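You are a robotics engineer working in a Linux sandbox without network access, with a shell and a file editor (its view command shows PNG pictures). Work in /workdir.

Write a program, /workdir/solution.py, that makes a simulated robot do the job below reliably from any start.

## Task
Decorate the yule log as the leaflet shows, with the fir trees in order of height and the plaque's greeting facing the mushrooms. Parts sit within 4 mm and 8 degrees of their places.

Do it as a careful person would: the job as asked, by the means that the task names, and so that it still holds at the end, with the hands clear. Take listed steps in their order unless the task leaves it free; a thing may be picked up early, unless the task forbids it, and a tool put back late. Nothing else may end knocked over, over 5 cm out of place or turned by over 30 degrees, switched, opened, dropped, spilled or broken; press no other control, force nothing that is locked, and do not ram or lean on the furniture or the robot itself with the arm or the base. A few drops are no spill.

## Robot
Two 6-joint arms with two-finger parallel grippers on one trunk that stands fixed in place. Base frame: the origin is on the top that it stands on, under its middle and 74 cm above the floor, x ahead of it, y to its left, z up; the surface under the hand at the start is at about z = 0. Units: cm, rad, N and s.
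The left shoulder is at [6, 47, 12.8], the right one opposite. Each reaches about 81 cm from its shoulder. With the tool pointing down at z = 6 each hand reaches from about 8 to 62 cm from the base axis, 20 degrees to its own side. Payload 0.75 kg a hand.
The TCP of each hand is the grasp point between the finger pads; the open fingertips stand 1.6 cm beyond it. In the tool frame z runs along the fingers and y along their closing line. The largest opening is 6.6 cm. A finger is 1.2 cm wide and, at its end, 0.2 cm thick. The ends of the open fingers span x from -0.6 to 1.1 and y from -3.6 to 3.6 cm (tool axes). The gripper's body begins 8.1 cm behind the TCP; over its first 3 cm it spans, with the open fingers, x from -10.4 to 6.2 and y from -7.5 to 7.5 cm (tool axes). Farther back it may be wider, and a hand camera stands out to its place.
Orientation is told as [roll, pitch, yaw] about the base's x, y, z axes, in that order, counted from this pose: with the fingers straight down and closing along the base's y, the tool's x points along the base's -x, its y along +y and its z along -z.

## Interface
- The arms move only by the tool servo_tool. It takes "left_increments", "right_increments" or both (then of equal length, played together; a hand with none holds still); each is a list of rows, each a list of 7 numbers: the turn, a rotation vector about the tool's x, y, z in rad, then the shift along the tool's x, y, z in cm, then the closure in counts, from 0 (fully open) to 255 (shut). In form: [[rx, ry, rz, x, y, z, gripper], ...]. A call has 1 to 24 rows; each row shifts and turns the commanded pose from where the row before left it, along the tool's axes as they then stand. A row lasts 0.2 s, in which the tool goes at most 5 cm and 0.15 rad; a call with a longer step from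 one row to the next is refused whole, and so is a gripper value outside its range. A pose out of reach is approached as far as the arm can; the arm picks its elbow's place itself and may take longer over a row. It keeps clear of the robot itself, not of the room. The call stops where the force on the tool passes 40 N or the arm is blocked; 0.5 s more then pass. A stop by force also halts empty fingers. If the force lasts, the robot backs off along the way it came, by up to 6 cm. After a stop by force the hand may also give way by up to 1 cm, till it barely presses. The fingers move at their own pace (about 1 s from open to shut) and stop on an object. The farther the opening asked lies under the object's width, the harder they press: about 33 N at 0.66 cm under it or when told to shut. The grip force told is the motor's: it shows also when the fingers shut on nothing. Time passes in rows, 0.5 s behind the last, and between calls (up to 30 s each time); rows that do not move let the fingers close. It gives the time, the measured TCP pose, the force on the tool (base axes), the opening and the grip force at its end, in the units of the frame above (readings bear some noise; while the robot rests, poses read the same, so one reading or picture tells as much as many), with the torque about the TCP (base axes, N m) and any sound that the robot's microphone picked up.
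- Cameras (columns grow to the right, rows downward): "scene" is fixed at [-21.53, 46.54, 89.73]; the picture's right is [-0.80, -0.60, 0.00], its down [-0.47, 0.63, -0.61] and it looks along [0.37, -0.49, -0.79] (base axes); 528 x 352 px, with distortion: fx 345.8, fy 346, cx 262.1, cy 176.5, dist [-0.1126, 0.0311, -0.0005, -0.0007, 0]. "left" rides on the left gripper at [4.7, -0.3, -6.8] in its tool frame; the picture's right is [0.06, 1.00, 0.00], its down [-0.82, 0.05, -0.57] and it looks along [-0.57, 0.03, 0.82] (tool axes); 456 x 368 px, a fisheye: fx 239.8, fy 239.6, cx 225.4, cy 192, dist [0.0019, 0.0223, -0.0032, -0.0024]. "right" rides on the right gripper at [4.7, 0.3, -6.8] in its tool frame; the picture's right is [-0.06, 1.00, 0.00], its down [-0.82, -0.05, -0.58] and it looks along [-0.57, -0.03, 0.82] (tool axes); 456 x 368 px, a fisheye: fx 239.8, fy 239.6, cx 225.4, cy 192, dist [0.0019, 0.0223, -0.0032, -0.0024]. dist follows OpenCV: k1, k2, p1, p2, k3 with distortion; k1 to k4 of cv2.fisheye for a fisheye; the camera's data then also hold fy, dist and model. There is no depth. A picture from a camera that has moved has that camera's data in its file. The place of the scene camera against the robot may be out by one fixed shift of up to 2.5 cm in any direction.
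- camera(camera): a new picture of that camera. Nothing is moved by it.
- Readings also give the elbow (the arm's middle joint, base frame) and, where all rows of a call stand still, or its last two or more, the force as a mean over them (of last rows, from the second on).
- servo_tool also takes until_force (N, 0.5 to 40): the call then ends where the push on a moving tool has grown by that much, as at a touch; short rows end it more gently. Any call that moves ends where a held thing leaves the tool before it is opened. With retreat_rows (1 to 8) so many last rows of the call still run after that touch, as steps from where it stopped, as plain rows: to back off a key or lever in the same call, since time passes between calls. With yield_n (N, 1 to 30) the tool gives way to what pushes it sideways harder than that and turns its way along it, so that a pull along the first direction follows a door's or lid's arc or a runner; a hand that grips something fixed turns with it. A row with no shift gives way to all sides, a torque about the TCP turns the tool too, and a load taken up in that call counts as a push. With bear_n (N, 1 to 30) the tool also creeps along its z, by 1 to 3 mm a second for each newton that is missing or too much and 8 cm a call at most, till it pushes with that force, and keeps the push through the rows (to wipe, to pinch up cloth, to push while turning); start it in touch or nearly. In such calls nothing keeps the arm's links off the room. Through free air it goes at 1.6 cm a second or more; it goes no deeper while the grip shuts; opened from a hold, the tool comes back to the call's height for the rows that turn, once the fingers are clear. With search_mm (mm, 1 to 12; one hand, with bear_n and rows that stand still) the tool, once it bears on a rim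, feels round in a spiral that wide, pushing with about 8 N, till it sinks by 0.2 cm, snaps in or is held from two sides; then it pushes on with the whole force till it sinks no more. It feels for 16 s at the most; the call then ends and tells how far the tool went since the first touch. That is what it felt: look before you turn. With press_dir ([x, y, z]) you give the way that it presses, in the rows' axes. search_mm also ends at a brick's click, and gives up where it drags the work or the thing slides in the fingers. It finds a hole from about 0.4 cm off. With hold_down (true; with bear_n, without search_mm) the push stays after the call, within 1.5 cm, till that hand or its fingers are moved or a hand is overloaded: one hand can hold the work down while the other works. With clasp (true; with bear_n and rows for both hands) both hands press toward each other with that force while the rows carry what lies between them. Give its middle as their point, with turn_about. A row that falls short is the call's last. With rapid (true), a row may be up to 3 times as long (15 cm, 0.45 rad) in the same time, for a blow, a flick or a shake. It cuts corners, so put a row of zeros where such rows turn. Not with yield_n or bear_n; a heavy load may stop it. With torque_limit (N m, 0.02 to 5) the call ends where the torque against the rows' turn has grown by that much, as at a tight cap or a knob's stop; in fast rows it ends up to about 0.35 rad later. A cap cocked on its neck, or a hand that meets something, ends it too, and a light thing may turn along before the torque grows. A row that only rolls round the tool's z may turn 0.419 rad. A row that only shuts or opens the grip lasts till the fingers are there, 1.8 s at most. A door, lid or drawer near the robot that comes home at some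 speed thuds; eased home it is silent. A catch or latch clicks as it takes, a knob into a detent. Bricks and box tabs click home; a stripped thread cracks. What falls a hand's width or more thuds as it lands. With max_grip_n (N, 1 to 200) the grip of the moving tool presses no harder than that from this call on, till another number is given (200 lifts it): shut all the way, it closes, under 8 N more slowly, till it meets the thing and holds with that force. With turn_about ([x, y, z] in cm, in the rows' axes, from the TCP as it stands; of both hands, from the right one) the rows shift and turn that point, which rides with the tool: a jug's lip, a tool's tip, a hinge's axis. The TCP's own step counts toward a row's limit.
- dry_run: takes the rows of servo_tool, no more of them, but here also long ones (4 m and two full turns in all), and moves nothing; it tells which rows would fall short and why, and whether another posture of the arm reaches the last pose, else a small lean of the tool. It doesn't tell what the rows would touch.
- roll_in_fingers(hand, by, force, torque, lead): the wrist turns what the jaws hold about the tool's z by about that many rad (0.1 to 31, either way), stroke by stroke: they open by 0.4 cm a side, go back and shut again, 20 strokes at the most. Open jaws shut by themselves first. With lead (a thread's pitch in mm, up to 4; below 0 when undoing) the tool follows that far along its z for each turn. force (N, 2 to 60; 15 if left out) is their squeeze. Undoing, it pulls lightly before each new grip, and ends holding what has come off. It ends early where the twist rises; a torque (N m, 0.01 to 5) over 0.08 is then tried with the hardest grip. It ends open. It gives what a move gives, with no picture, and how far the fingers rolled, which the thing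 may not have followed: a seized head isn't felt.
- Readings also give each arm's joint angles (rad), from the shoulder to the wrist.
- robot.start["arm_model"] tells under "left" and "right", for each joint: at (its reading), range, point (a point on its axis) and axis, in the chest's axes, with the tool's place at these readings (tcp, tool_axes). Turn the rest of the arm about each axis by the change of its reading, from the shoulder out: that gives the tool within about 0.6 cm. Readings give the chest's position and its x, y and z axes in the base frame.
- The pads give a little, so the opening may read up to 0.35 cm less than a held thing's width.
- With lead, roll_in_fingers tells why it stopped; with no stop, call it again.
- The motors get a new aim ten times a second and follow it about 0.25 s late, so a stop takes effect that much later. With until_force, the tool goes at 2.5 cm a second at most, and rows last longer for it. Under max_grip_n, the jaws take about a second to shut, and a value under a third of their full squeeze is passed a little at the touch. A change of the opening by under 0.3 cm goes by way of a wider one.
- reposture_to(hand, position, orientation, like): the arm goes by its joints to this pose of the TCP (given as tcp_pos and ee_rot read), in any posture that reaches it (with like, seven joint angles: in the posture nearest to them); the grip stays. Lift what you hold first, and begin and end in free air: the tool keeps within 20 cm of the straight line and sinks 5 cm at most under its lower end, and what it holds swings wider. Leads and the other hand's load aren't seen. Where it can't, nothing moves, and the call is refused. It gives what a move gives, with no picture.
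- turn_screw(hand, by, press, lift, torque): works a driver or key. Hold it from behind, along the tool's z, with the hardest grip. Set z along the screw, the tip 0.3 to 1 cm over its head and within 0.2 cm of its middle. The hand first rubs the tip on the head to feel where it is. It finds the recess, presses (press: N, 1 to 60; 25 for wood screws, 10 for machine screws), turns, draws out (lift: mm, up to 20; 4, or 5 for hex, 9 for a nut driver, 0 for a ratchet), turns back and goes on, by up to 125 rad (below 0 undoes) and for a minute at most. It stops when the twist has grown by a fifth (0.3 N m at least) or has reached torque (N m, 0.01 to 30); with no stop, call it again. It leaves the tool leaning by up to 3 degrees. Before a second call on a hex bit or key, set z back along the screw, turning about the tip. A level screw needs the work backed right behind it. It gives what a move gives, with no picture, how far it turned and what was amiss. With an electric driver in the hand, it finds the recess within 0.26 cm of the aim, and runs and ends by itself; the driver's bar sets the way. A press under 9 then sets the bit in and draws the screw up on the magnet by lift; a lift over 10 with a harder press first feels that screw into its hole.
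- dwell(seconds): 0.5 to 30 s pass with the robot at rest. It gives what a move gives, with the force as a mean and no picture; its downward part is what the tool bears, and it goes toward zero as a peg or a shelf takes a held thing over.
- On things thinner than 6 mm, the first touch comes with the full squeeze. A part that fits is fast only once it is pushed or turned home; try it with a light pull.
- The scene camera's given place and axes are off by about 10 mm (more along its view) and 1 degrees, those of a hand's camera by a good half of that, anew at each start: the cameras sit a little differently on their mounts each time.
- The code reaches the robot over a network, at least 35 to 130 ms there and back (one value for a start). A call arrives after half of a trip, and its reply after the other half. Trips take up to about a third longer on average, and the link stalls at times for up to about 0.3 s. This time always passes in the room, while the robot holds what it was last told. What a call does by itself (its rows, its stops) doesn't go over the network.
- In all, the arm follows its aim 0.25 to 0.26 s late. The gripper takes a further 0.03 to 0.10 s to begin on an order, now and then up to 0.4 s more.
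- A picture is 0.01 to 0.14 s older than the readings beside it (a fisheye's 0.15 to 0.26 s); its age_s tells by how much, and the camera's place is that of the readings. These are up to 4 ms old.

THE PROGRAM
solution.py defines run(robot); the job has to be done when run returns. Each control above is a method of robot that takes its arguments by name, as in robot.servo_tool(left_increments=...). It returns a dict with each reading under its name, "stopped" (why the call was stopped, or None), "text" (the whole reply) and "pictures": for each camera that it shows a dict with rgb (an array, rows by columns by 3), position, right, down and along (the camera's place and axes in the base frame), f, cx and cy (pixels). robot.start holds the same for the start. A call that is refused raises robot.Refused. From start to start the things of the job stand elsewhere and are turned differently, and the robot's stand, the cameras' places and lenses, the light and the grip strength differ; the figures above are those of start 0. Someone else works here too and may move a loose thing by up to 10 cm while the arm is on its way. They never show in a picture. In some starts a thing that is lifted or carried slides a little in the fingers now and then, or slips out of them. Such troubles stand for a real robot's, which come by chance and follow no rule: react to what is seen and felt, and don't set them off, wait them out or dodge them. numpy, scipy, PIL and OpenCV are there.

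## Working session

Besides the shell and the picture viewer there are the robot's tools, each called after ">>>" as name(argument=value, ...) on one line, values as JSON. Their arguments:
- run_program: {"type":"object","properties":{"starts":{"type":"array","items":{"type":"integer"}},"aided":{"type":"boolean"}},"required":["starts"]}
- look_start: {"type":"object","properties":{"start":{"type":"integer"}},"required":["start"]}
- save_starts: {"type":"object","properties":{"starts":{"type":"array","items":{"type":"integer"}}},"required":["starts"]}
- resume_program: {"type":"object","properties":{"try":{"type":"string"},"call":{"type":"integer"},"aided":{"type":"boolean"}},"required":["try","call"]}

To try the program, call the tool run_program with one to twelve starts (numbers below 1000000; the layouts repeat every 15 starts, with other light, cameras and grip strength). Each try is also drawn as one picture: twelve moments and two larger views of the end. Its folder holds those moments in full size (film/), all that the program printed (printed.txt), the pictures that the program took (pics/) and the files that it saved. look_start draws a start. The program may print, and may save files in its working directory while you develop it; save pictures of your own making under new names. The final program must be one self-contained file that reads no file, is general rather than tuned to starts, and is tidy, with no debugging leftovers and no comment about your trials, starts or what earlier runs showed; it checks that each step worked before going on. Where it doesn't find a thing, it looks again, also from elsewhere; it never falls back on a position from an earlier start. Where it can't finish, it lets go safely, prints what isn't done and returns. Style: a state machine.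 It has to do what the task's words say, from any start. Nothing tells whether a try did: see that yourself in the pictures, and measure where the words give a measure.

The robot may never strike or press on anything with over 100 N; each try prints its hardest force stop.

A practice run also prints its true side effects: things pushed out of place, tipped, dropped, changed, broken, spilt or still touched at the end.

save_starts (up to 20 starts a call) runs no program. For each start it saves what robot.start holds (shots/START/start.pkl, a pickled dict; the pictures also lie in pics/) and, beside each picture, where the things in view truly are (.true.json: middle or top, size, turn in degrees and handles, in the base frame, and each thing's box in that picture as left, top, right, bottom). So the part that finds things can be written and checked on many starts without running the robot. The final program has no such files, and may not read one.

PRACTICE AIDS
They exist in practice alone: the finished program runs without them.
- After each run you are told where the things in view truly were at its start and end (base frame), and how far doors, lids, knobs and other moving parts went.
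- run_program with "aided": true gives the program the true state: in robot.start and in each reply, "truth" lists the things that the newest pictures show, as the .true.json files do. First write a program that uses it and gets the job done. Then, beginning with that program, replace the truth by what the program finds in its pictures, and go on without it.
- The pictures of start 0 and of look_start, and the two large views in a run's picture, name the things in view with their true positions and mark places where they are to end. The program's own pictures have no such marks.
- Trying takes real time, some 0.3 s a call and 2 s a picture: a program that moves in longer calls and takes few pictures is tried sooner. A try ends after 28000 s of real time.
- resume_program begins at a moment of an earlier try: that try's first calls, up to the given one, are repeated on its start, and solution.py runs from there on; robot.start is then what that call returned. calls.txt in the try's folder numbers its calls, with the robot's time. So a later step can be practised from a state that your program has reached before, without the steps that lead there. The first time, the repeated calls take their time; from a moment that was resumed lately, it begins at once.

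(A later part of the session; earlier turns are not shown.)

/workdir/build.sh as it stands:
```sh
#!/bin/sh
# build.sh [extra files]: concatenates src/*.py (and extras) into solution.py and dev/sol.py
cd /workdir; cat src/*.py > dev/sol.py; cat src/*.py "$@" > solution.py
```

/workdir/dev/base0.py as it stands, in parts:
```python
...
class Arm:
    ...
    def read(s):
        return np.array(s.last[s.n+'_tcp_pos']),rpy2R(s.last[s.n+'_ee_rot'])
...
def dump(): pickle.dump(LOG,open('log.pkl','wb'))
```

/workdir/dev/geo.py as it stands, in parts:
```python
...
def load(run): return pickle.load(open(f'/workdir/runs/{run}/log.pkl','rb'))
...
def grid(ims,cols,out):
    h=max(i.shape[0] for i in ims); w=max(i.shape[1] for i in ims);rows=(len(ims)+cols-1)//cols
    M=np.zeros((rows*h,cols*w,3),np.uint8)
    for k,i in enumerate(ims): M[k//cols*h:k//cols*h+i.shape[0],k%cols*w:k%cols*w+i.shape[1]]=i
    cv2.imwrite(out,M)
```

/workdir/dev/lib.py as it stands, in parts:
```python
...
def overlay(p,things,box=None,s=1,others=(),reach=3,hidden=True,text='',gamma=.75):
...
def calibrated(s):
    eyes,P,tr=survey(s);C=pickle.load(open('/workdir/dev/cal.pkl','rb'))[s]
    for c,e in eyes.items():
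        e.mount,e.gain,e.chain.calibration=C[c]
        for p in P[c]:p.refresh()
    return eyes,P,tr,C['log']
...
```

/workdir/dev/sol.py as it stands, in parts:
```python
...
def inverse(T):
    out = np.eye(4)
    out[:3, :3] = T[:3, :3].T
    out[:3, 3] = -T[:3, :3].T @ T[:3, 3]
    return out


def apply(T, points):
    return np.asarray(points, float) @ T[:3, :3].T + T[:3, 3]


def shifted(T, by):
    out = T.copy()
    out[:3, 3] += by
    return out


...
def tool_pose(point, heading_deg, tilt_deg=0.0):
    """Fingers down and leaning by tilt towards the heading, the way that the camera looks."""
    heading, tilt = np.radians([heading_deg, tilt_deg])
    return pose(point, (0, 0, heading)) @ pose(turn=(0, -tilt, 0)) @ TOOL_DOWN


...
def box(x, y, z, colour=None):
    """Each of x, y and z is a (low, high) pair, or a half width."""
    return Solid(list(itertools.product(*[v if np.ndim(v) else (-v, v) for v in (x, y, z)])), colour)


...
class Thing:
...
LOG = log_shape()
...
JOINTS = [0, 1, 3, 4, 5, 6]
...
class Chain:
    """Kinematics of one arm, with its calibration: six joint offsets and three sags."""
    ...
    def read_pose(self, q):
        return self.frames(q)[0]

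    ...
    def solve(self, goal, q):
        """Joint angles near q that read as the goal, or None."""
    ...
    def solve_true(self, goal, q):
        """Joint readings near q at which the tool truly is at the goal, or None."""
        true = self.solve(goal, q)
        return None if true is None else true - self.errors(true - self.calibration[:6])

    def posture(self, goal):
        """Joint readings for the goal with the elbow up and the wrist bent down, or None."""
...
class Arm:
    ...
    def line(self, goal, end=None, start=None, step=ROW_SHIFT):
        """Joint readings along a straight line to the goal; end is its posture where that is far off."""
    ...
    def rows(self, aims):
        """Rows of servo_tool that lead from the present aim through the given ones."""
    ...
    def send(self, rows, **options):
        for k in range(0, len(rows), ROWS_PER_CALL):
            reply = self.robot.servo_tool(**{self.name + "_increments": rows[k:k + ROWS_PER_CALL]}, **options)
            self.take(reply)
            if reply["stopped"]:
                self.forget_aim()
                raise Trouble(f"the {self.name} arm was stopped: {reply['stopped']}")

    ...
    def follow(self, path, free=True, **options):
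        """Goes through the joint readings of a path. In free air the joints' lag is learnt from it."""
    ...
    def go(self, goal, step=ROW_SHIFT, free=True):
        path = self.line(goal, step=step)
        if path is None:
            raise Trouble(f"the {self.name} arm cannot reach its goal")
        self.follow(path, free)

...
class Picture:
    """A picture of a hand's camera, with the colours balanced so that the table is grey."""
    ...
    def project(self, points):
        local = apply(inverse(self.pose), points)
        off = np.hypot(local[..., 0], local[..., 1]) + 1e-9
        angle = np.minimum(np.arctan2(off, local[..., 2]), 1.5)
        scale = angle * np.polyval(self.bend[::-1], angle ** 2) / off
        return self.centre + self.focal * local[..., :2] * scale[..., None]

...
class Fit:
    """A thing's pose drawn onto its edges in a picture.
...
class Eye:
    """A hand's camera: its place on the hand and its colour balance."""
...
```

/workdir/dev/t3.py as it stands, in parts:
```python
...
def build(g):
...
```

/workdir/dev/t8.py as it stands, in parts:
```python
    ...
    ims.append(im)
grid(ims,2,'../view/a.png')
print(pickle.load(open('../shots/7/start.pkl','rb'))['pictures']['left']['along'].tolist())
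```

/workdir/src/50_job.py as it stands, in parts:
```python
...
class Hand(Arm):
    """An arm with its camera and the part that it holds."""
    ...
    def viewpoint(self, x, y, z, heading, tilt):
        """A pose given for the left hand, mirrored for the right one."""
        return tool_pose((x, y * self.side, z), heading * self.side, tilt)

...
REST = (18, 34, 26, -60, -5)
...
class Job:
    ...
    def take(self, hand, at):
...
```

```bash
cd /workdir && wc -l src/* && head -150 runs/009_start7/trace.txt | cut -c1-170
```

```text
   82 src/10_geometry.py
  194 src/15_shapes.py
  201 src/20_arm.py
   30 src/28_colour.py
  249 src/30_vision.py
  154 src/35_finding.py
  169 src/40_planning.py
  323 src/50_job.py
 1402 total
== survey  cpu 0
  pic 0 left tcp [17.77 36.31 28.21] gap 6.59
  pic 1 right tcp [ 17.78 -36.1   28.12] gap 6.6
  pic 2 left tcp [13.95 21.88 28.05] gap 6.59
  pic 3 left tcp [17.87  8.05 23.95] gap 6.59
  pic 4 left tcp [19.17 -1.95 23.83] gap 6.59
  pic 5 left tcp [15.01  3.76 21.17] gap 6.59
  pic 6 left tcp [18.08  3.94 18.89] gap 6.59
  pic 7 left tcp [16.79 13.97 25.23] gap 6.59
  pic 8 left tcp [12.03 28.05 24.22] gap 6.59
  pic 9 right tcp [ 13.99 -22.06  27.72] gap 6.6
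  pic 10 right tcp [18.05 -8.01 23.8 ] gap 6.6
  pic 11 right tcp [19.02  2.09 23.77] gap 6.6
  pic 12 right tcp [15.1  -3.92 21.43] gap 6.6
  pic 13 right tcp [17.93 -4.08 18.91] gap 6.6
  pic 14 right tcp [ 16.91 -14.06  24.78] gap 6.6
  pic 15 right tcp [ 12.   -27.83  24.28] gap 6.6
== choose  cpu 13
== fetch right end plate cpu 14
  move right 7 by [ 6.41 -5.84  1.72] miss mm [-1.56 -1.49 -2.01] deg 0.7
  move left 17 by [  8.77   2.15 -10.85] miss mm [ 2.29 -1.19  0.67] deg 1.0
  pic 16 left tcp [20.72 31.33 13.24] gap 2.82 believed [16.84 31.61  4.6 ] truth plate [17.4, 31.7, 4.6] yaw -93.0 tilt 0
    fit plate 60/62 mm [ 2.79  1.07 -1.03] deg [0.04 0.02 0.02]
  move left 2 by [-0.51  0.28 -3.17] miss mm [ 0.75 -2.22  1.11] deg 0.7
  move left 1 by [-0.07  0.22 -0.11] miss mm [ 0.45 -0.33 -0.26] deg 0.2
  pic 17 left tcp [20.26 31.57 10.04] gap 2.82 believed [16.56 31.77  4.5 ] truth plate [17.4, 31.7, 4.6] yaw -93.0 tilt 0
    fit plate 63/65 mm [0.14 0.22 0.5 ] deg [ 0.15 -0.02 -0.07]
  move left 1 by [-0.06  0.01 -1.42] miss mm [-1.23  0.56  0.37] deg 0.2
  move left 1 by [ 0.12 -0.06 -0.04] miss mm [ 1.47 -0.43 -1.22] deg 0.3
  move left 1 by [-0.15  0.04  0.12] miss mm [ 0.28 -0.35 -1.21] deg 0.2
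  move left 1 by [-0.03  0.03  0.12] miss mm [-0.23 -0.36 -0.71] deg 0.5
  pic 18 left tcp [20.13 31.56  8.52] gap 0.48 believed [16.51 31.7   4.51] truth plate [17.4, 31.6, 4.6] yaw -93.0 tilt 1
    fit plate 47/50 mm [-0.87 -0.35 -0.35] deg [ 0.06  0.01 -0.25]
  move left 4 by [-0.   0.   2.6] miss mm [ 1.05 -0.37 -0.76] deg 0.3
== hand_over right end plate cpu 14
  move left 20 by [  0.6  -33.36   7.87] miss mm [ 0.92  1.14 -1.28] deg 0.4
  pic 19 left tcp [20.93 -1.72 18.78] gap 0.48 believed [19.12 -4.87 14.85] truth plate [19.7, -5.0, 14.8] yaw -30.0 tilt 0
    fit plate 59/76 mm [ 0.26  0.11 -0.43] deg [-0.11  0.03 -0.1 ]
  move right 9 by [-1.66 24.22 -3.33] miss mm [ 0.35 -0.73  1.25] deg 0.5
  pic 20 right tcp [ 16.23 -10.05  22.89] gap 2.8 believed [16.54 31.75  4.55] truth rack [17.4, 31.7, 0.9] yaw -93.0 tilt 0
    fit plate 57/70 mm [ 0.27  1.91 -0.31] deg [ 0.29 -0.01 -0.35]
  move right 2 by [ 0.92  1.5  -2.6 ] miss mm [-1.36 -0.69  0.67] deg 0.1
  move right 1 by [ 0.14  0.07 -0.07] miss mm [ 1.76  0.69 -1.13] deg 0.4
  move right 1 by [-0.18 -0.07  0.11] miss mm [ 0.09  0.3  -1.8 ] deg 0.4
  move right 1 by [-0.01 -0.03  0.18] miss mm [ 0.94  0.39 -1.82] deg 0.3
  pic 21 right tcp [17.25 -8.51 20.11] gap 2.8 believed [16.54 31.75  4.55] truth rack [17.4, 31.7, 0.9] yaw -93.0 tilt 0
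    fit plate 72/86 mm [0.63 2.   0.01] deg [ 0.31  0.04 -0.23]
  move right 1 by [ 0.34  0.66 -1.01] miss mm [-0.15  0.42  0.34] deg 0.3
  pic 22 right tcp [17.63 -7.77 19.01] gap 0.48 believed [19.37 -4.96 14.73] truth plate [19.7, -5.1, 14.9] yaw -30.0 tilt 1
    fit plate 50/64 mm [-0.02  0.26  0.12] deg [-0.07  0.03 -0.06]
  move left 3 by [1.81 3.23 2.57] miss mm [-1.37  0.02 -5.72] deg 0.9
  move left 11 by [-4.66 32.65  5.16] miss mm [-1.68  2.83  2.95] deg 1.0
== align right end plate cpu 15
  move right 17 by [-2.22 -8.21 -7.1 ] miss mm [0.31 0.16 0.13] deg 0.5
  pic 23 right tcp [ 15.45 -15.96  11.93] gap 0.48 believed [ 18.71 -16.     7.6 ] truth plate [19.0, -16.1, 7.7] yaw -91.0 tilt 0
    fit plate 44/64 mm [-0.1  -0.01  0.19] deg [ 0.33 -0.01  0.19]
    fit log 158/183 mm [-0.01  0.65  1.14] deg [-0.22 -0.35  0.03]
  move right 2 by [-0.11  0.97 -0.61] miss mm [ 0.95 -0.35 -0.77] deg 0.2
  pic 24 right tcp [ 15.44 -15.02  11.24] gap 0.48 believed [ 18.77 -15.05   6.94] truth plate [19.0, -15.1, 7.1] yaw -90.0 tilt 1
    fit plate 26/35 mm [0.09 0.02 0.11] deg [ 0.06  0.17 -0.03]
    fit log 133/181 mm [-0.78  0.13  1.47] deg [-0.15 -0.07 -0.01]
  move right 1 by [-0.13  0.03 -0.26] miss mm [-0.21  0.26  1.03] deg 0.2
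  pic 25 right tcp [ 15.28 -14.96  11.09] gap 0.48 believed [ 18.6  -14.96   6.76] truth plate [18.9, -15.1, 6.9] yaw -90.0 tilt 0
    fit plate 25/35 mm [ 0.08 -0.02 -0.05] deg [-0.02 -0.01  0.01]
    fit log 135/183 mm [-0.43 -0.01  1.71] deg [-0.23 -0.04 -0.07]
== insert right end plate cpu 17
  move right 4 by [-0.01 -0.01 -1.08] miss mm [ 0.28 -0.01  1.75] deg 0.5
  pic 26 right tcp [ 15.31 -14.97  10.19] gap 0.48 believed [ 18.63 -14.98   5.87] truth plate [18.9, -15.1, 6.0] yaw -90.0 tilt 0
    fit plate 21/34 mm [-0.03  0.01  0.02] deg [ 0.29  0.61 -0.2 ]
  move right 4 by [-0.04 -0.01 -1.08] miss mm [3.65 0.45 9.6 ] deg 0.8
  pic 27 right tcp [ 15.63 -14.94  10.07] gap 0.49 believed [ 18.99 -14.91   5.77] truth plate [19.1, -15.1, 5.8] yaw -90.0 tilt 3
    fit plate 20/34 mm [ 0.32 -0.09 -0.27] deg [ 0.42  0.92 -0.35]
== release right end plate cpu 17
  move right 5 by [ 0.  -0.   4.5] miss mm [-1.12  0.49 -5.46] deg 0.8
  pic 28 right tcp [ 15.57 -14.91  14.01] gap 1.58 believed [ 18.57 -15.01   4.6 ] truth plate [19.4, -15.1, 5.4] yaw -90.0 tilt 9
== choose right end plate cpu 17
== fetch left end plate cpu 17
  move right 10 by [  2.43 -19.09  11.99] miss mm [-2.34 -0.23  0.04] deg 1.2
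  move left 12 by [  2.38   2.44 -12.81] miss mm [-0.62 -1.12 -0.44] deg 0.4
  pic 29 left tcp [20.05 36.83 13.38] gap 2.77 believed [17.02 37.07  4.6 ] truth plate [17.7, 37.2, 4.6] yaw -93.0 tilt 0
    fit plate 64/78 mm [ 2.04  0.41 -0.55] deg [0.   0.02 0.1 ]
  move left 2 by [ 0.11  0.33 -3.01] miss mm [ 0.3  -1.47  1.61] deg 0.5
  move left 1 by [-0.03  0.15 -0.16] miss mm [ 0.29  0.82 -0.83] deg 0.2
  move left 1 by [-0.03 -0.08  0.08] miss mm [-0.7  -0.65 -0.85] deg 0.3
  move left 1 by [0.07 0.07 0.09] miss mm [ 0.5  -0.85  0.21] deg 0.2
  pic 30 left tcp [20.21 37.08 10.39] gap 2.77 believed [17.07 37.29  4.54] truth plate [17.7, 37.2, 4.6] yaw -93.0 tilt 0
    fit plate 61/65 mm [ 2.47 -0.04  0.  ] deg [-0.02  0.04 -0.43]
  move left 1 by [-0.3   0.08 -1.52] miss mm [ 0.92 -0.37  1.19] deg 0.4
  move left 1 by [-0.09  0.04 -0.12] miss mm [-0.17 -0.17 -1.11] deg 0.3
  pic 31 left tcp [19.87 37.16  8.67] gap 0.48 believed [16.78 37.32  4.47] truth plate [17.6, 37.2, 4.6] yaw -93.0 tilt 0
    fit plate 26/27 mm [-0.11 -0.04 -0.04] deg [-0.17  0.04  0.03]
  move left 4 by [-0.   0.   2.6] miss mm [ 0.64 -0.06 -0.77] deg 0.2
== align left end plate cpu 18
  move left 29 by [ -4.55 -25.47   0.61] miss mm [ 0.65  0.57 -0.9 ] deg 0.9
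  pic 32 left tcp [15.45 11.74 11.72] gap 0.48 believed [18.59 11.79  7.55] truth plate [19.1, 11.7, 7.5] yaw 91.0 tilt 1
    fit plate 36/56 mm [ 0.04 -0.05  0.43] deg [ 0.1  -0.34  0.07]
    fit log 177/221 mm [ 1.34 -0.31  0.98] deg [ 0.03 -0.3  -0.01]
  move left 2 by [ 0.02 -0.99 -0.49] miss mm [-0.07 -0.61  0.29] deg 0.5
  pic 33 left tcp [15.46 10.69 11.26] gap 0.48 believed [18.6  10.67  7.04] truth plate [19.1, 10.6, 7.1] yaw 90.0 tilt 0
    fit plate 17/32 mm [0.06 0.07 0.04] deg [-0.26  0.13  0.22]
    fit log 195/214 mm [ 0.12 -0.09  0.45] deg [ 0.12 -0.25  0.03]
  move left 1 by [ 0.03  0.04 -0.47] miss mm [-0.11 -0.56 -0.4 ] deg 0.3
  pic 34 left tcp [15.48 10.67 10.75] gap 0.48 believed [18.6  10.71  6.51] truth plate [19.1, 10.6, 6.5] yaw 91.0 tilt 1
    fit plate 16/31 mm [-0.09 -0.    0.05] deg [-0.14  0.04  0.08]
    fit log 190/214 mm [ 0.19 -0.07  1.24] deg [ 0.1  -0.21 -0.06]
== insert left end plate cpu 18
  move left 3 by [ 0.03  0.06 -0.88] miss mm [ 2.14 -0.32  2.34] deg 0.9
  pic 35 left tcp [15.72 10.7  10.1 ] gap 0.48 believed [18.91 10.7   5.91] truth plate [19.4, 10.6, 5.9] yaw 90.0 tilt 1
    fit plate 13/31 mm [-0.01 -0.    0.12] deg [ 0.01 -0.1   0.07]
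  move left 4 by [-0.21  0.03 -1.13] miss mm [ 0.7  -0.21  3.61] deg 0.9
  pic 36 left tcp [15.58 10.71  9.33] gap 0.48 believed [18.73 10.64  5.11] truth plate [19.5, 10.6, 5.5] yaw 90.0 tilt 7
    fit plate 10/28 mm [-0.21  0.1  -0.41] deg [ 0.14 -0.28 -0.15]
== release left end plate cpu 18
  move left 5 by [-0.   0.   4.5] miss mm [ 1.25 -0.55 -2.59] deg 0.7
  pic 37 left tcp [15.67 10.67 13.53] gap 1.61 believed [18.65 10.74  4.6 ] truth plate [19.4, 10.6, 5.4] yaw 90.0 tilt 10
== choose left end plate cpu 18
== fetch tall fir tree cpu 22
  move left 9 by [ 2.33 23.33 12.47] miss mm [-2.75  0.56  1.28] deg 1.5
  move right 6 by [  2.17   3.01 -16.76] miss mm [1.4  0.67 2.86] deg 0.9
  pic 38 right tcp [ 20.01 -31.02   9.93] gap 6.35 believed [ 19.86 -31.1    4.69] truth tree [20.2, -31.2, 4.8] yaw 104.0 tilt 0
    fit tree 52/56 mm [-3.17  0.57  0.12] deg [-0.01 -0.04  0.01]
  move right 2 by [-0.28 -0.11 -3.27] miss mm [1.47 0.69 2.92] deg 1.2
  move right 1 by [-0.15 -0.07 -0.29] miss mm [-0.24  0.27 -1.47] deg 0.2
  move right 1 by [ 0.02 -0.03  0.15] miss mm [-0.06  0.13 -0.74] deg 0.3
  pic 39 right tcp [ 19.72 -31.11   6.58] gap 6.35 believed [ 19.72 -31.14   4.7 ] truth tree [20.2, -31.2, 4.8] yaw 104.0 tilt 0
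    fit tree 93/108 mm [ 2.09 -0.32 -0.11] deg [-0.02 -0.07 -0.26]
  move right 1 by [ 0.09  0.18 -1.44] miss mm [ 0.9   0.42 -0.3 ] deg 0.4
  pic 40 right tcp [ 19.89 -30.9    5.1 ] gap 3.91 believed [ 19.9  -30.98   4.67] truth tree [20.3, -31.3, 4.8] yaw 103.0 tilt 0
    fit tree 75/121 mm [-0.31 -0.18 -0.44] deg [-0.1  -0.86  0.03]
  move right 6 by [-0.  -0.   3.6] miss mm [-0.8   0.38 -0.89] deg 0.6
== align tall fir tree cpu 22
  move right 17 by [-1.18 38.13  5.03] miss mm [ 2.7  -1.22 -2.91] deg 1.3
  pic 41 right tcp [18.9   7.15 13.35] gap 3.91 believed [18.94  7.06 12.98] truth tree [19.4, 6.8, 13.0] yaw 105.0 tilt 2
    fit tree 86/116 mm [ 0.31  0.05 -0.64] deg [ 0.52 -1.93 -0.16]
    fit log 139/139 mm [-1.   -0.83  0.01] deg [-0.08  0.05  0.04]
  move right 1 by [-0.33  0.12 -0.47] miss mm [-0.68  0.4  -0.64] deg 0.6
  pic 42 right tcp [18.51  7.31 12.82] gap 3.91 believed [18.5   7.15 12.5 ] truth tree [18.9, 6.8, 12.4] yaw 105.0 tilt 3
    fit tree 98/117 mm [ 0.17 -0.08 -0.32] deg [ 0.66 -1.71 -0.17]
    fit log 134/135 mm [0.75 1.23 0.42] deg [-0.06 -0.04  0.04]
  move right 1 by [ 0.15  0.13 -0.33] miss mm [ 0.98 -0.25 -0.65] deg 0.5
  pic 43 right tcp [18.76  7.41 12.43] gap 3.91 believed [18.73  7.19 12.15] truth tree [19.2, 7.0, 12.1] yaw 105.0 tilt 5
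    fit tree 105/117 mm [-0.08 -0.08 -0.04] deg [ 0.24 -0.54 -0.01]
    fit log 134/136 mm [-0.51 -0.63  0.3 ] deg [-0.08  0.04  0.02]
  move right 1 by [-0.14 -0.04 -0.15] miss mm [-0.42  0.68  0.31] deg 0.2
  pic 44 right tcp [18.57  7.44 12.31] gap 3.91 believed [18.54  7.22 12.03] truth tree [19.0, 7.0, 12.0] yaw 105.0 tilt 6
    fit tree 103/118 mm [ 0.04 -0.03  0.01] deg [ 0.08 -0.11 -0.  ]
    fit log 134/136 mm [0.22 0.1  0.03] deg [-0.16 -0.01  0.07]
  move right 1 by [ 0.06 -0.05 -0.06] miss mm [0.81 0.24 0.47] deg 0.3
  pic 45 right tcp [18.71  7.41 12.3 ] gap 3.91 believed [18.68  7.19 12.02] truth tree [19.2, 7.0, 11.9] yaw 105.0 tilt 6
    fit tree 106/119 mm [-0.02  0.    0.01] deg [ 0.01 -0.13  0.01]
```

View /workdir/runs/009_start7/film.png

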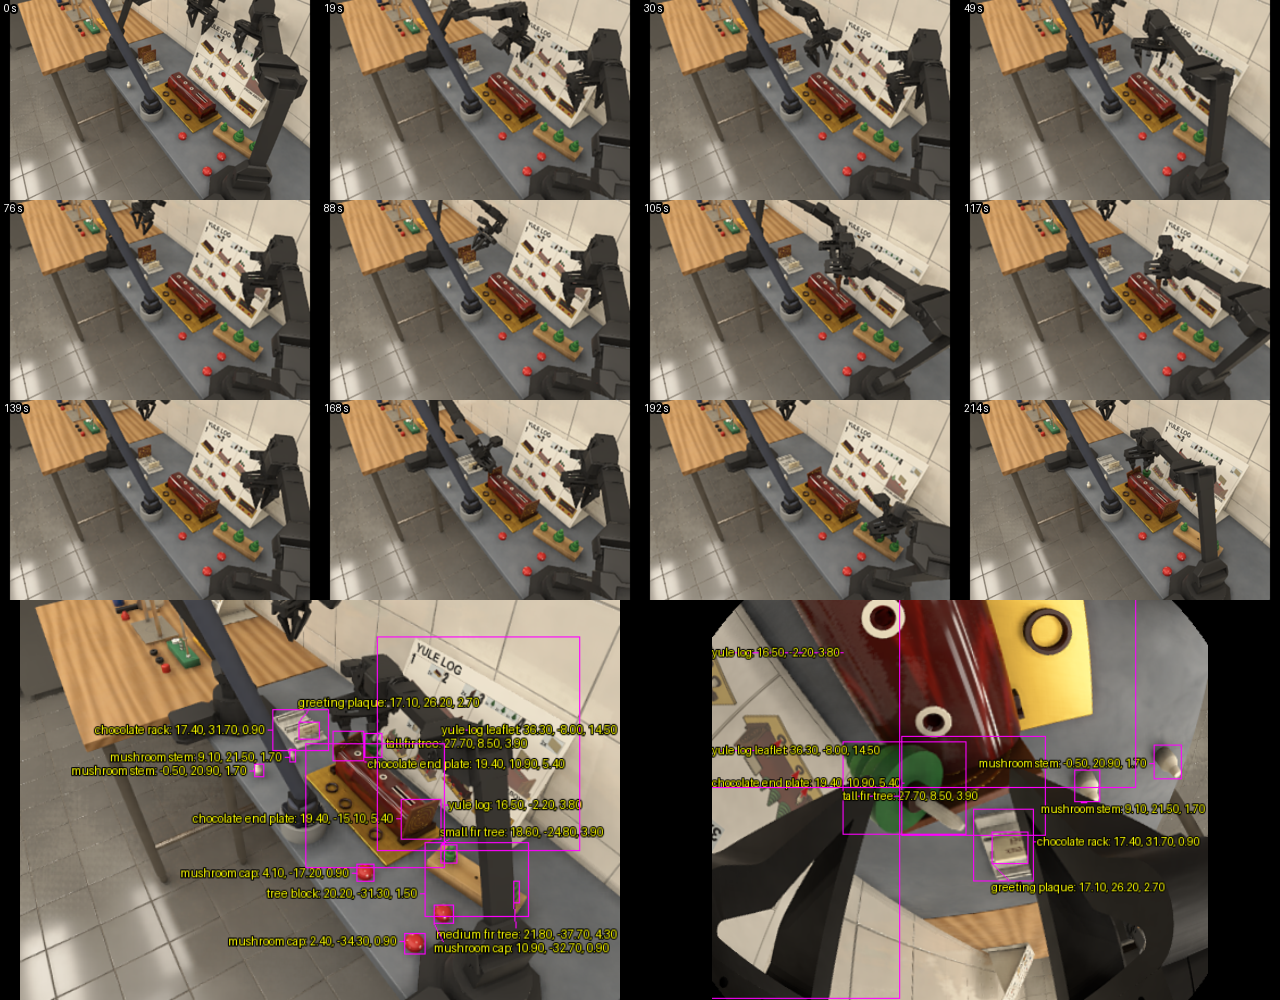

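```bash
cd /workdir/dev && cat >> lib.py <<'E'
def trace(run):
    D=pickle.load(open(glob.glob(f'/workdir/runs/{run}*/log.pkl')[0],'rb'));st=D['start'];eyes={c:Eye(c,Chain(st,c)) for c in('left','right')};out=[]
    for c,e in eyes.items(): e.mount,e.gain,e.chain.calibration=D['cal'][c]
    for d in D['pics']:
        p=Picture(d['data'],eyes[d['hand']],d['q'],d['gap']);p.d=d;p.things=[Thing(eval(n),T) for n,T in d['things']];p.fits=[Thing(eval(n),T) for n,T in d['fits']]
        p.load=d['load'] and Thing(eval(d['load'][0]),p.tool@d['load'][1]);out.append(p)
    return out
def sheet(ims,cols,name='a'):
    h=max(i.shape[0] for i in ims);w=max(i.shape[1] for i in ims);M=np.zeros((-(-len(ims)//cols)*h,cols*w,3),np.uint8)
    for k,i in enumerate(ims):M[k//cols*h:k//cols*h+i.shape[0],k%cols*w:k%cols*w+i.shape[1]]=i
    cv2.imwrite(f'/workdir/view/{name}.png',M)
E
cat > show.py <<'E'
# show.py run cols scale x0,y0,x1,y1|full  n n n ... (negative n: no overlay)
from lib import *
P=trace(sys.argv[1]);box=None if sys.argv[4]=='full' else tuple(map(int,sys.argv[4].split(',')));s=float(sys.argv[3])
sheet([overlay(P[abs(n)],P[n].fits if n>=0 else [],box,s,text=f"{abs(n)} {P[abs(n)].d['state']}") for n in map(int,sys.argv[5:])],int(sys.argv[2]))
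E
python show.py 009_start7 4 1.6 125,0,335,290 16 18 21 22 23 25 33 36
```

```text
(no output)
```

View /workdir/view/a.png

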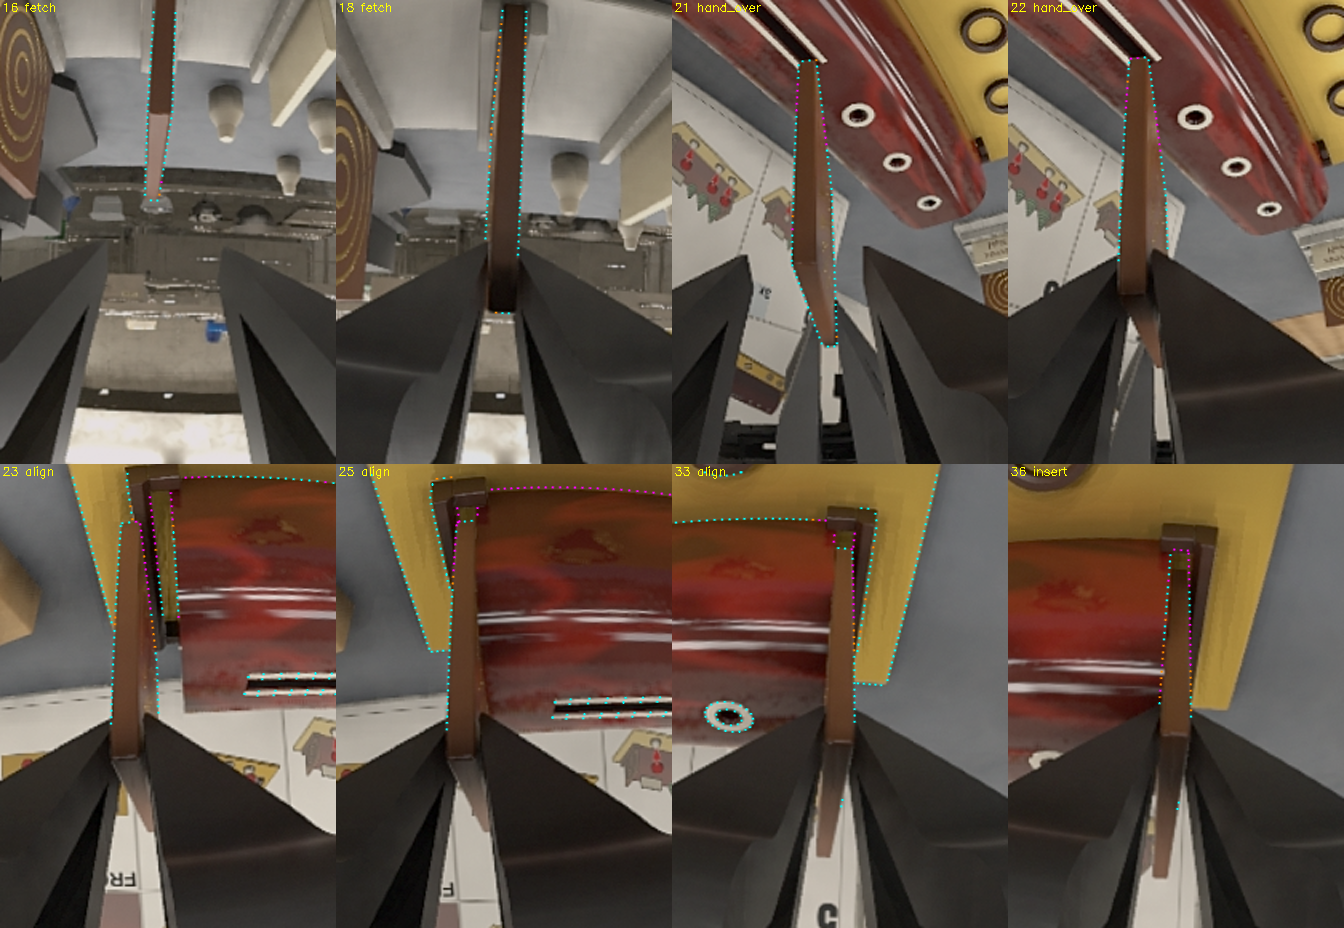

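```bash
cd /workdir/dev && cat >> lib.py <<'E'
def boxwire(im,p,T,solid,box,s,col=(0,255,0)):
    c=apply(T,solid.corners)
    for a,b in solid.ends:
        u=(p.project(np.linspace(c[a],c[b],12))-box[:2]+.5)*s-.5
        cv2.polylines(im,[np.round(u*16).astype(np.int32)],False,col,1,cv2.LINE_AA,4)
    return im
E
cat > p4.py <<'E'
from lib import *
P=trace('009_start7');ims=[]
for n,box in((23,(190,0,270,130)),(32,(180,10,260,140)),(28,(190,0,270,130))):
    p=P[n];T=[f for f in p.fits if f.shape is LOG];T=T[0].pose if T else [t for t in p.things if t.shape is LOG][0].pose
    im=overlay(p,[],box,5.5,gamma=.55)
    for so in LOG.solids[2:8]:boxwire(im,p,T,so,box,5.5)
    ims.append(im)
sheet(ims,3)
E
python p4.py; sed -n 150,175p ../runs/009_start7/trace.txt | cut -c1-160
```

```text
    fit tree 106/119 mm [-0.02  0.    0.01] deg [ 0.01 -0.13  0.01]
    fit log 134/136 mm [-0.47  0.19  0.27] deg [-0.09  0.1   0.02]
  move right 1 by [-0.12 -0.02 -0.02] miss mm [0.8  0.42 0.11] deg 0.3
  pic 46 right tcp [18.67  7.43 12.29] gap 3.91 believed [18.64  7.21 12.01] truth tree [19.1, 7.0, 11.9] yaw 105.0 tilt 6
    fit tree 102/118 mm [ 0.   -0.03  0.  ] deg [0.05 0.05 0.  ]
    fit log 133/136 mm [0.32 0.13 0.24] deg [-0.12  0.07 -0.05]
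  move right 1 by [-0.06 -0.04 -0.01] miss mm [-1.09 -0.55 -0.21] deg 0.3
== insert tall fir tree cpu 24
  move right 3 by [ 0.11  0.05 -0.78] miss mm [0.24 1.55 5.72] deg 0.5
  pic 47 right tcp [18.63  7.55 12.05] gap 3.91 believed [18.61  7.33 11.76] truth tree [19.1, 7.2, 11.7] yaw 106.0 tilt 8
    fit tree 98/117 mm [-0.65 -0.12  0.31] deg [ 0.07  1.12 -0.03]
  move right 9 by [-0.06 -0.24 -2.45] miss mm [ 1.5   4.15 24.11] deg 3.2
  pic 48 right tcp [18.73  7.72 12.  ] gap 3.93 believed [18.74  7.6  11.69] truth tree [19.3, 7.6, 11.6] yaw 105.0 tilt 13
    fit tree 75/114 mm [-2.21 -0.3   0.87] deg [-0.03  2.92  0.02]
== release tall fir tree cpu 24
  move right 5 by [-0.  -0.   4.5] miss mm [ -2.91  -2.19 -35.2 ] deg 0.0
Traceback (most recent call last):
  File "solution.py", line 1450, in run
    state = state()
  File "solution.py", line 1389, in release
    hand.go(shifted(hand.pose, LOOK_HEIGHT * UP), step=1.0)
    ~~~~~~~^^^^^^^^^^^^^^^^^^^^^^^^^^^^^^^^^^^^^^^^^^^^^^^^
  File "solution.py", line 465, in go
    self.follow(path, free)
    ~~~~~~~~~~~^^^^^^^^^^^^
  File "solution.py", line 1440, in _follow2
```

View /workdir/view/a.png

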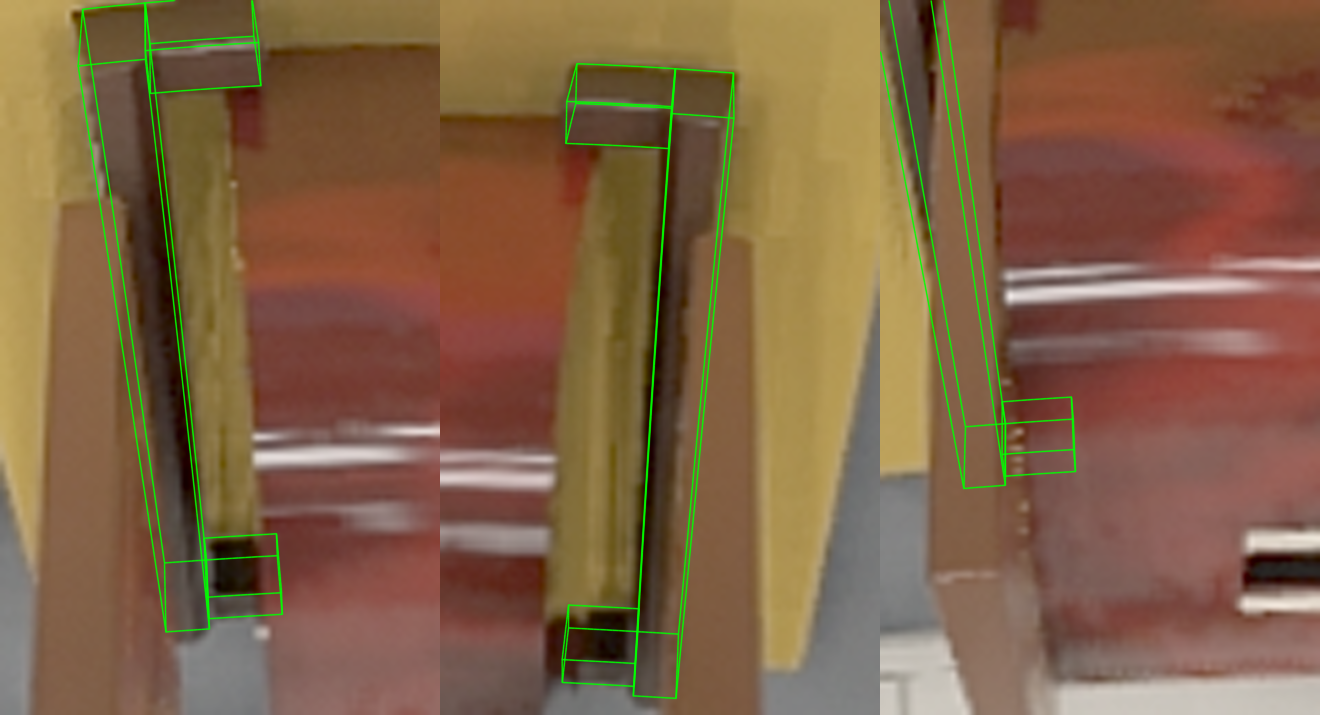

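```bash
cd /workdir
cat > dev/exp7.py <<'E'

import pickle
def run(robot):
    R=Hand(robot,'right');L=Hand(robot,'left');out=[]
    for h in (L,R):
        h.go(shifted(h.pose,(-7,0,4)));g=h.viewpoint(*REST);h.follow(h.line(g,h.chain.posture(g)))
    g=tool_pose((18,4,16),60,15);R.follow(R.line(g,R.chain.posture(g)))
    def step(aim,tag,n=1,pic=False):
        R.send(R.rows(np.linspace(R.aim,aim,n+1)[1:]));R.aim=aim.copy();d=None
        if pic: time.sleep(.3);d=robot.camera(camera='right')['pictures']['right']
        out.append((tag,aim.copy(),R.q.copy(),d))
    c=R.aim.copy();amp=np.array([8,34,16,12,12,12])*1e-3
    for k,w in enumerate(np.r_[np.linspace(0,1,9),np.linspace(1,-1,25)[1:],np.linspace(-1,1,25)[1:]]): step(c+amp*w,'stair',pic=k>=8 and k%2==0)
    rng=np.random.default_rng(0);w=np.ones(6)
    for k in range(60):
        step(c+amp*rng.uniform(-1,1,6),'random',n=1 if k<30 else 4)
    R.take(robot.dwell(seconds=10));out.append(('dwell',R.aim.copy(),R.q.copy(),None))
    pickle.dump((robot.start,out),open('log.pkl','wb'))
E
./build.sh dev/exp7.py
```

```text
(no output)
```

>>> run_program(starts=[7], aided=true)

```text
start 7: the program ran to its end; ended at 148 s after 148 calls; force stops 0; side effects: none; picture: runs/010_start7/film.png
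truly, at the start (base frame, cm): chocolate end plate middle [17.7, 37.2, 4.6], turned -93.0 degrees; chocolate end plate middle [17.4, 31.7, 4.6], turned -93.0 degrees; greeting plaque middle [17.1, 26.2, 2.7], turned -3.0 degrees; tall fir tree middle [20.2, -31.2, 4.8], turned 104.0 degrees; medium fir tree middle [21.8, -37.6, 4.3], turned 104.0 degrees; small fir tree middle [18.6, -24.8, 3.9], turned 104.0 degrees; mushroom stem middle [-0.5, 20.9, 1.7], turned 126.0 degrees; mushroom cap middle [4.1, -17.2, 0.9], turned 68.0 degrees; mushroom stem middle [9.0, 27.8, 1.7], turned 121.0 degrees; mushroom cap middle [10.9, -32.7, 0.9], turned 52.0 degrees; mushroom stem middle [9.1, 21.5, 1.7], turned 118.0 degrees; mushroom cap middle [2.4, -34.3, 0.9], turned 88.0 degrees; yule log leaflet middle [36.2, -8.0, 14.5], turned -88.0 degrees; yule log middle [16.5, -2.2, 3.8], turned -90.0 degrees; tree block middle [20.2, -31.2, 1.5], turned -76.0 degrees; chocolate rack middle [17.4, 31.7, 0.9], turned -93.0 degrees
truly, at the end (base frame, cm): chocolate end plate middle [17.7, 37.2, 4.6], turned -93.0 degrees; chocolate end plate middle [17.4, 31.7, 4.6], turned -93.0 degrees; greeting plaque middle [17.1, 26.2, 2.7], turned -3.0 degrees; tall fir tree middle [20.2, -31.2, 4.8], turned 104.0 degrees; medium fir tree middle [21.8, -37.6, 4.3], turned 104.0 degrees; small fir tree middle [18.6, -24.8, 3.9], turned 104.0 degrees; mushroom stem middle [-0.5, 20.9, 1.7], turned 126.0 degrees; mushroom cap middle [4.1, -17.2, 0.9], turned 68.0 degrees; mushroom stem middle [9.0, 27.8, 1.7], turned 121.0 degrees; mushroom cap middle [10.9, -32.7, 0.9], turned 52.0 degrees; mushroom stem middle [9.1, 21.5, 1.7], turned 118.0 degrees; mushroom cap middle [2.4, -34.3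, 0.9], turned 88.0 degrees; yule log middle [16.5, -2.2, 3.8], turned -90.0 degrees; yule log leaflet middle [36.2, -8.0, 14.5], turned -88.0 degrees; chocolate rack middle [17.4, 31.7, 0.9], turned -93.0 degrees; tree block middle [20.2, -31.2, 1.5], turned -76.0 degrees
```

```bash
cd /workdir/dev && cat > p5.py <<'E'
from lib import *
import matplotlib;matplotlib.use('Agg');import matplotlib.pyplot as plt
st,out=pickle.load(open('../runs/010_start7/log.pkl','rb'))
A=np.array([o[1] for o in out]);Q=np.array([o[2] for o in out]);c=A[0];n=57
e,P,tr,lg=calibrated(7);eye=e['right'];ch=eye.chain;S=[];I=[]
for k,o in enumerate(out):
    if o[3] is None: continue
    p=Picture(o[3],eye,o[2],6.6);f=Fit(p,Thing(LOG,lg),(1,1,1,.03,.03,.03),(8,5,3,2,2));tool=lg@inverse(f.pose)@p.tool
    S.append(ch.solve_true(tool,o[2]));I.append(k)
S=np.array(S);S-=(S-Q[I]).mean(0)
fig,ax=plt.subplots(2,6,figsize=(16,7))
for j in range(6):
    ax[0,j].plot(1e3*(A[:n,j]-c[j]),1e3*(Q[:n,j]-c[j]),'.-');ax[0,j].plot(1e3*(A[I,j]-c[j]),1e3*(S[:,j]-c[j]),'r.-');ax[0,j].grid()
    d=A[n:-1,j]-Q[n-1:-2,j];r=A[n:-1,j]-Q[n:-1,j];ax[1,j].plot(1e3*d[:30],1e3*r[:30],'b.');ax[1,j].plot(1e3*d[30:],1e3*r[30:],'g.');ax[1,j].grid()
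plt.tight_layout();plt.savefig('../view/a.png',dpi=80);print(1e3*(Q[-1]-Q[-2]))
E
python p5.py
```

```text
Traceback (most recent call last):
  File "/workdir/dev/p5.py", line 2, in <module>
    import matplotlib;matplotlib.use('Agg');import matplotlib.pyplot as plt
    ^^^^^^^^^^^^^^^^^
ModuleNotFoundError: No module named 'matplotlib'
```

View /workdir/view/a.png

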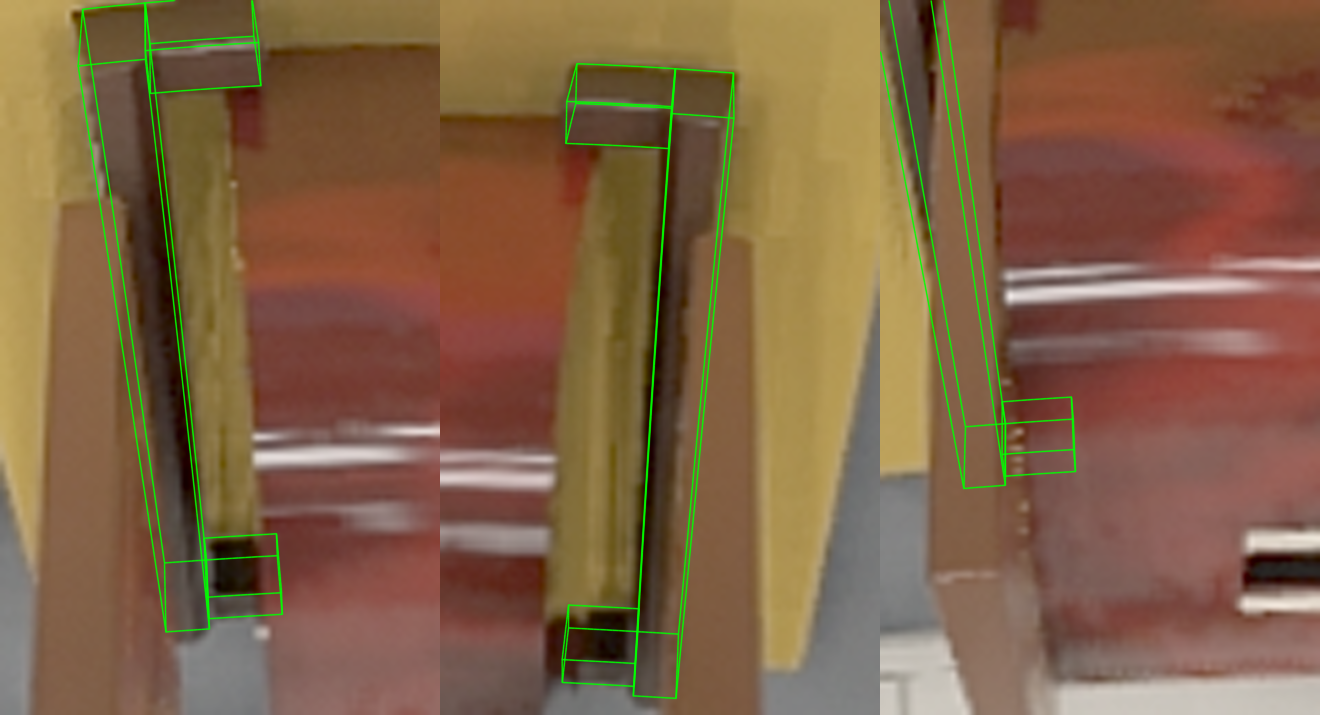

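```bash
cd /workdir/dev && cat >> lib.py <<'E'
def plot(series,size=230,step=5,title=''):
    im=np.full((size,size,3),255,np.uint8);X=np.concatenate([s[0] for s in series]);Y=np.concatenate([s[1] for s in series]);lo=np.array([X.min(),Y.min()]);sp=np.array([np.ptp(X),np.ptp(Y)])+1e-9
    f=lambda x,y:(int(8+(x-lo[0])/sp[0]*(size-16)),int(size-8-(y-lo[1])/sp[1]*(size-16)))
    for g in np.arange(-200,200,step):
        c=(120,)*3 if g==0 else (225,)*3;cv2.line(im,(f(g,0)[0],0),(f(g,0)[0],size),c);cv2.line(im,(0,f(0,g)[1]),(size,f(0,g)[1]),c)
    for x,y,col,line in series:
        P=[f(a,b) for a,b in zip(x,y)]
        for u in P:cv2.circle(im,u,2,col,-1)
        if line:cv2.polylines(im,[np.array(P)],False,col,1,cv2.LINE_AA)
    cv2.putText(im,title,(3,12),0,.4,(0,0,0));cv2.rectangle(im,(0,0),(size-1,size-1),(0,0,0));return im
E
python - <<'E'
s=open('p5.py').read().replace("import matplotlib;matplotlib.use('Agg');import matplotlib.pyplot as plt\n","");s=s[:s.index('fig,ax')]
s+='''a=[];b=[]
for j in range(6):
    a.append(plot([(1e3*(A[:n,j]-c[j]),1e3*(Q[:n,j]-c[j]),(255,0,0),1),(1e3*(A[I,j]-c[j]),1e3*(S[:,j]-c[j]),(0,0,255),1)],title=f'j{j}'))
    d=1e3*(A[n:-1,j]-Q[n-1:-2,j]);r=1e3*(A[n:-1,j]-Q[n:-1,j]);b.append(plot([(d[:30],r[:30],(255,0,0),0),(d[30:],r[30:],(0,150,0),0)]))
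sheet(a+b,6);print(1e3*(Q[-1]-Q[-2]))
'''
open('p5.py','w').write(s)
E
python p5.py
```

```text
[-1.7  -4.03 -3.48  3.13  1.2  -0.32]
```

View /workdir/view/a.png

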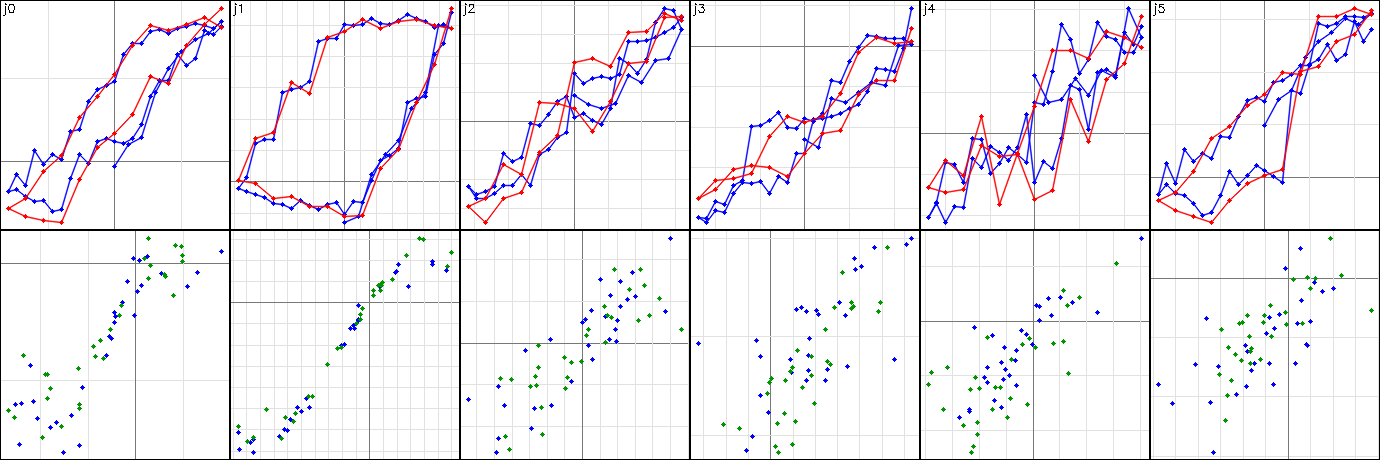

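```bash
cd /workdir && cat > dev/exp8.py <<'E'

import pickle
def run(robot):
    R=Hand(robot,'right');L=Hand(robot,'left');out=[]
    for h in (L,R):
        h.go(shifted(h.pose,(-7,0,4)));g=h.viewpoint(*REST);h.follow(h.line(g,h.chain.posture(g)))
    g=tool_pose((18,4,16),60,15);R.follow(R.line(g,R.chain.posture(g)))
    def rec(tag,r,pic=False):
        R.take(r);d=None
        if pic: time.sleep(.3);d=robot.camera(camera='right')['pictures']['right']
        out.append((tag,r['time'],R.aim.copy(),R.q.copy(),r['right_joint angles'],r['right_tcp_pos'],r['right_ee_rot'],d))
    def step(aim,tag,n=1,pic=False):
        r=robot.servo_tool(right_increments=R.rows(np.linspace(R.aim,aim,n+1)[1:]));R.aim=aim.copy();rec(tag,r,pic)
    for k in range(6): rec('dwell',robot.dwell(seconds=1),True)
    for k in range(8): step(R.aim,'zero',pic=True)
    for k in range(3): rec('dwell',robot.dwell(seconds=10),True)
    d=R.chain.solve(shifted(R.chain.read_pose(R.aim),(0,0,-.1)),R.aim)-R.aim
    for k in range(24): step(R.aim+d,'down',pic=k>=12)
    for k in range(4): step(R.aim,'zero',pic=True)
    for k in range(12): step(R.aim+np.array([1e-3,0,0,0,0,0]),'waist',pic=True)
    pickle.dump((robot.start,out),open('log.pkl','wb'))
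E
./build.sh dev/exp8.py; cat > dev/p6.py <<'E'
from lib import *
st,out=pickle.load(open(glob.glob('../runs/011_start7/log.pkl')[0],'rb'))
e,P,tr,lg=calibrated(7);eye=e['right'];ch=eye.chain;T0=ch.read_pose(out[0][3]);A0=ch.read_pose(out[0][2]);V0=None
np.set_printoptions(precision=1)
for tag,t,a,q,ja,pos,rot,d in out:
    v=''
    if d:
        p=Picture(d,eye,q,6.6);f=Fit(p,Thing(LOG,lg),(1,1,1,.03,.03,.03),(8,5,3,2,2));V=lg@inverse(f.pose)@p.tool;V0=V if V0 is None else V0;v=f"seen {10*(V-V0)[:3,3]} cam {10*(np.array(d['position'])-out[0][7]['position'])}"
    print(tag,t,'aim',10*(ch.read_pose(a)-A0)[:3,3],'read',10*(ch.read_pose(q)-T0)[:3,3],np.round(1e3*(np.array(ja)-out[0][4]))[JOINTS].astype(int),v)
E
```

```text
(no output)
```

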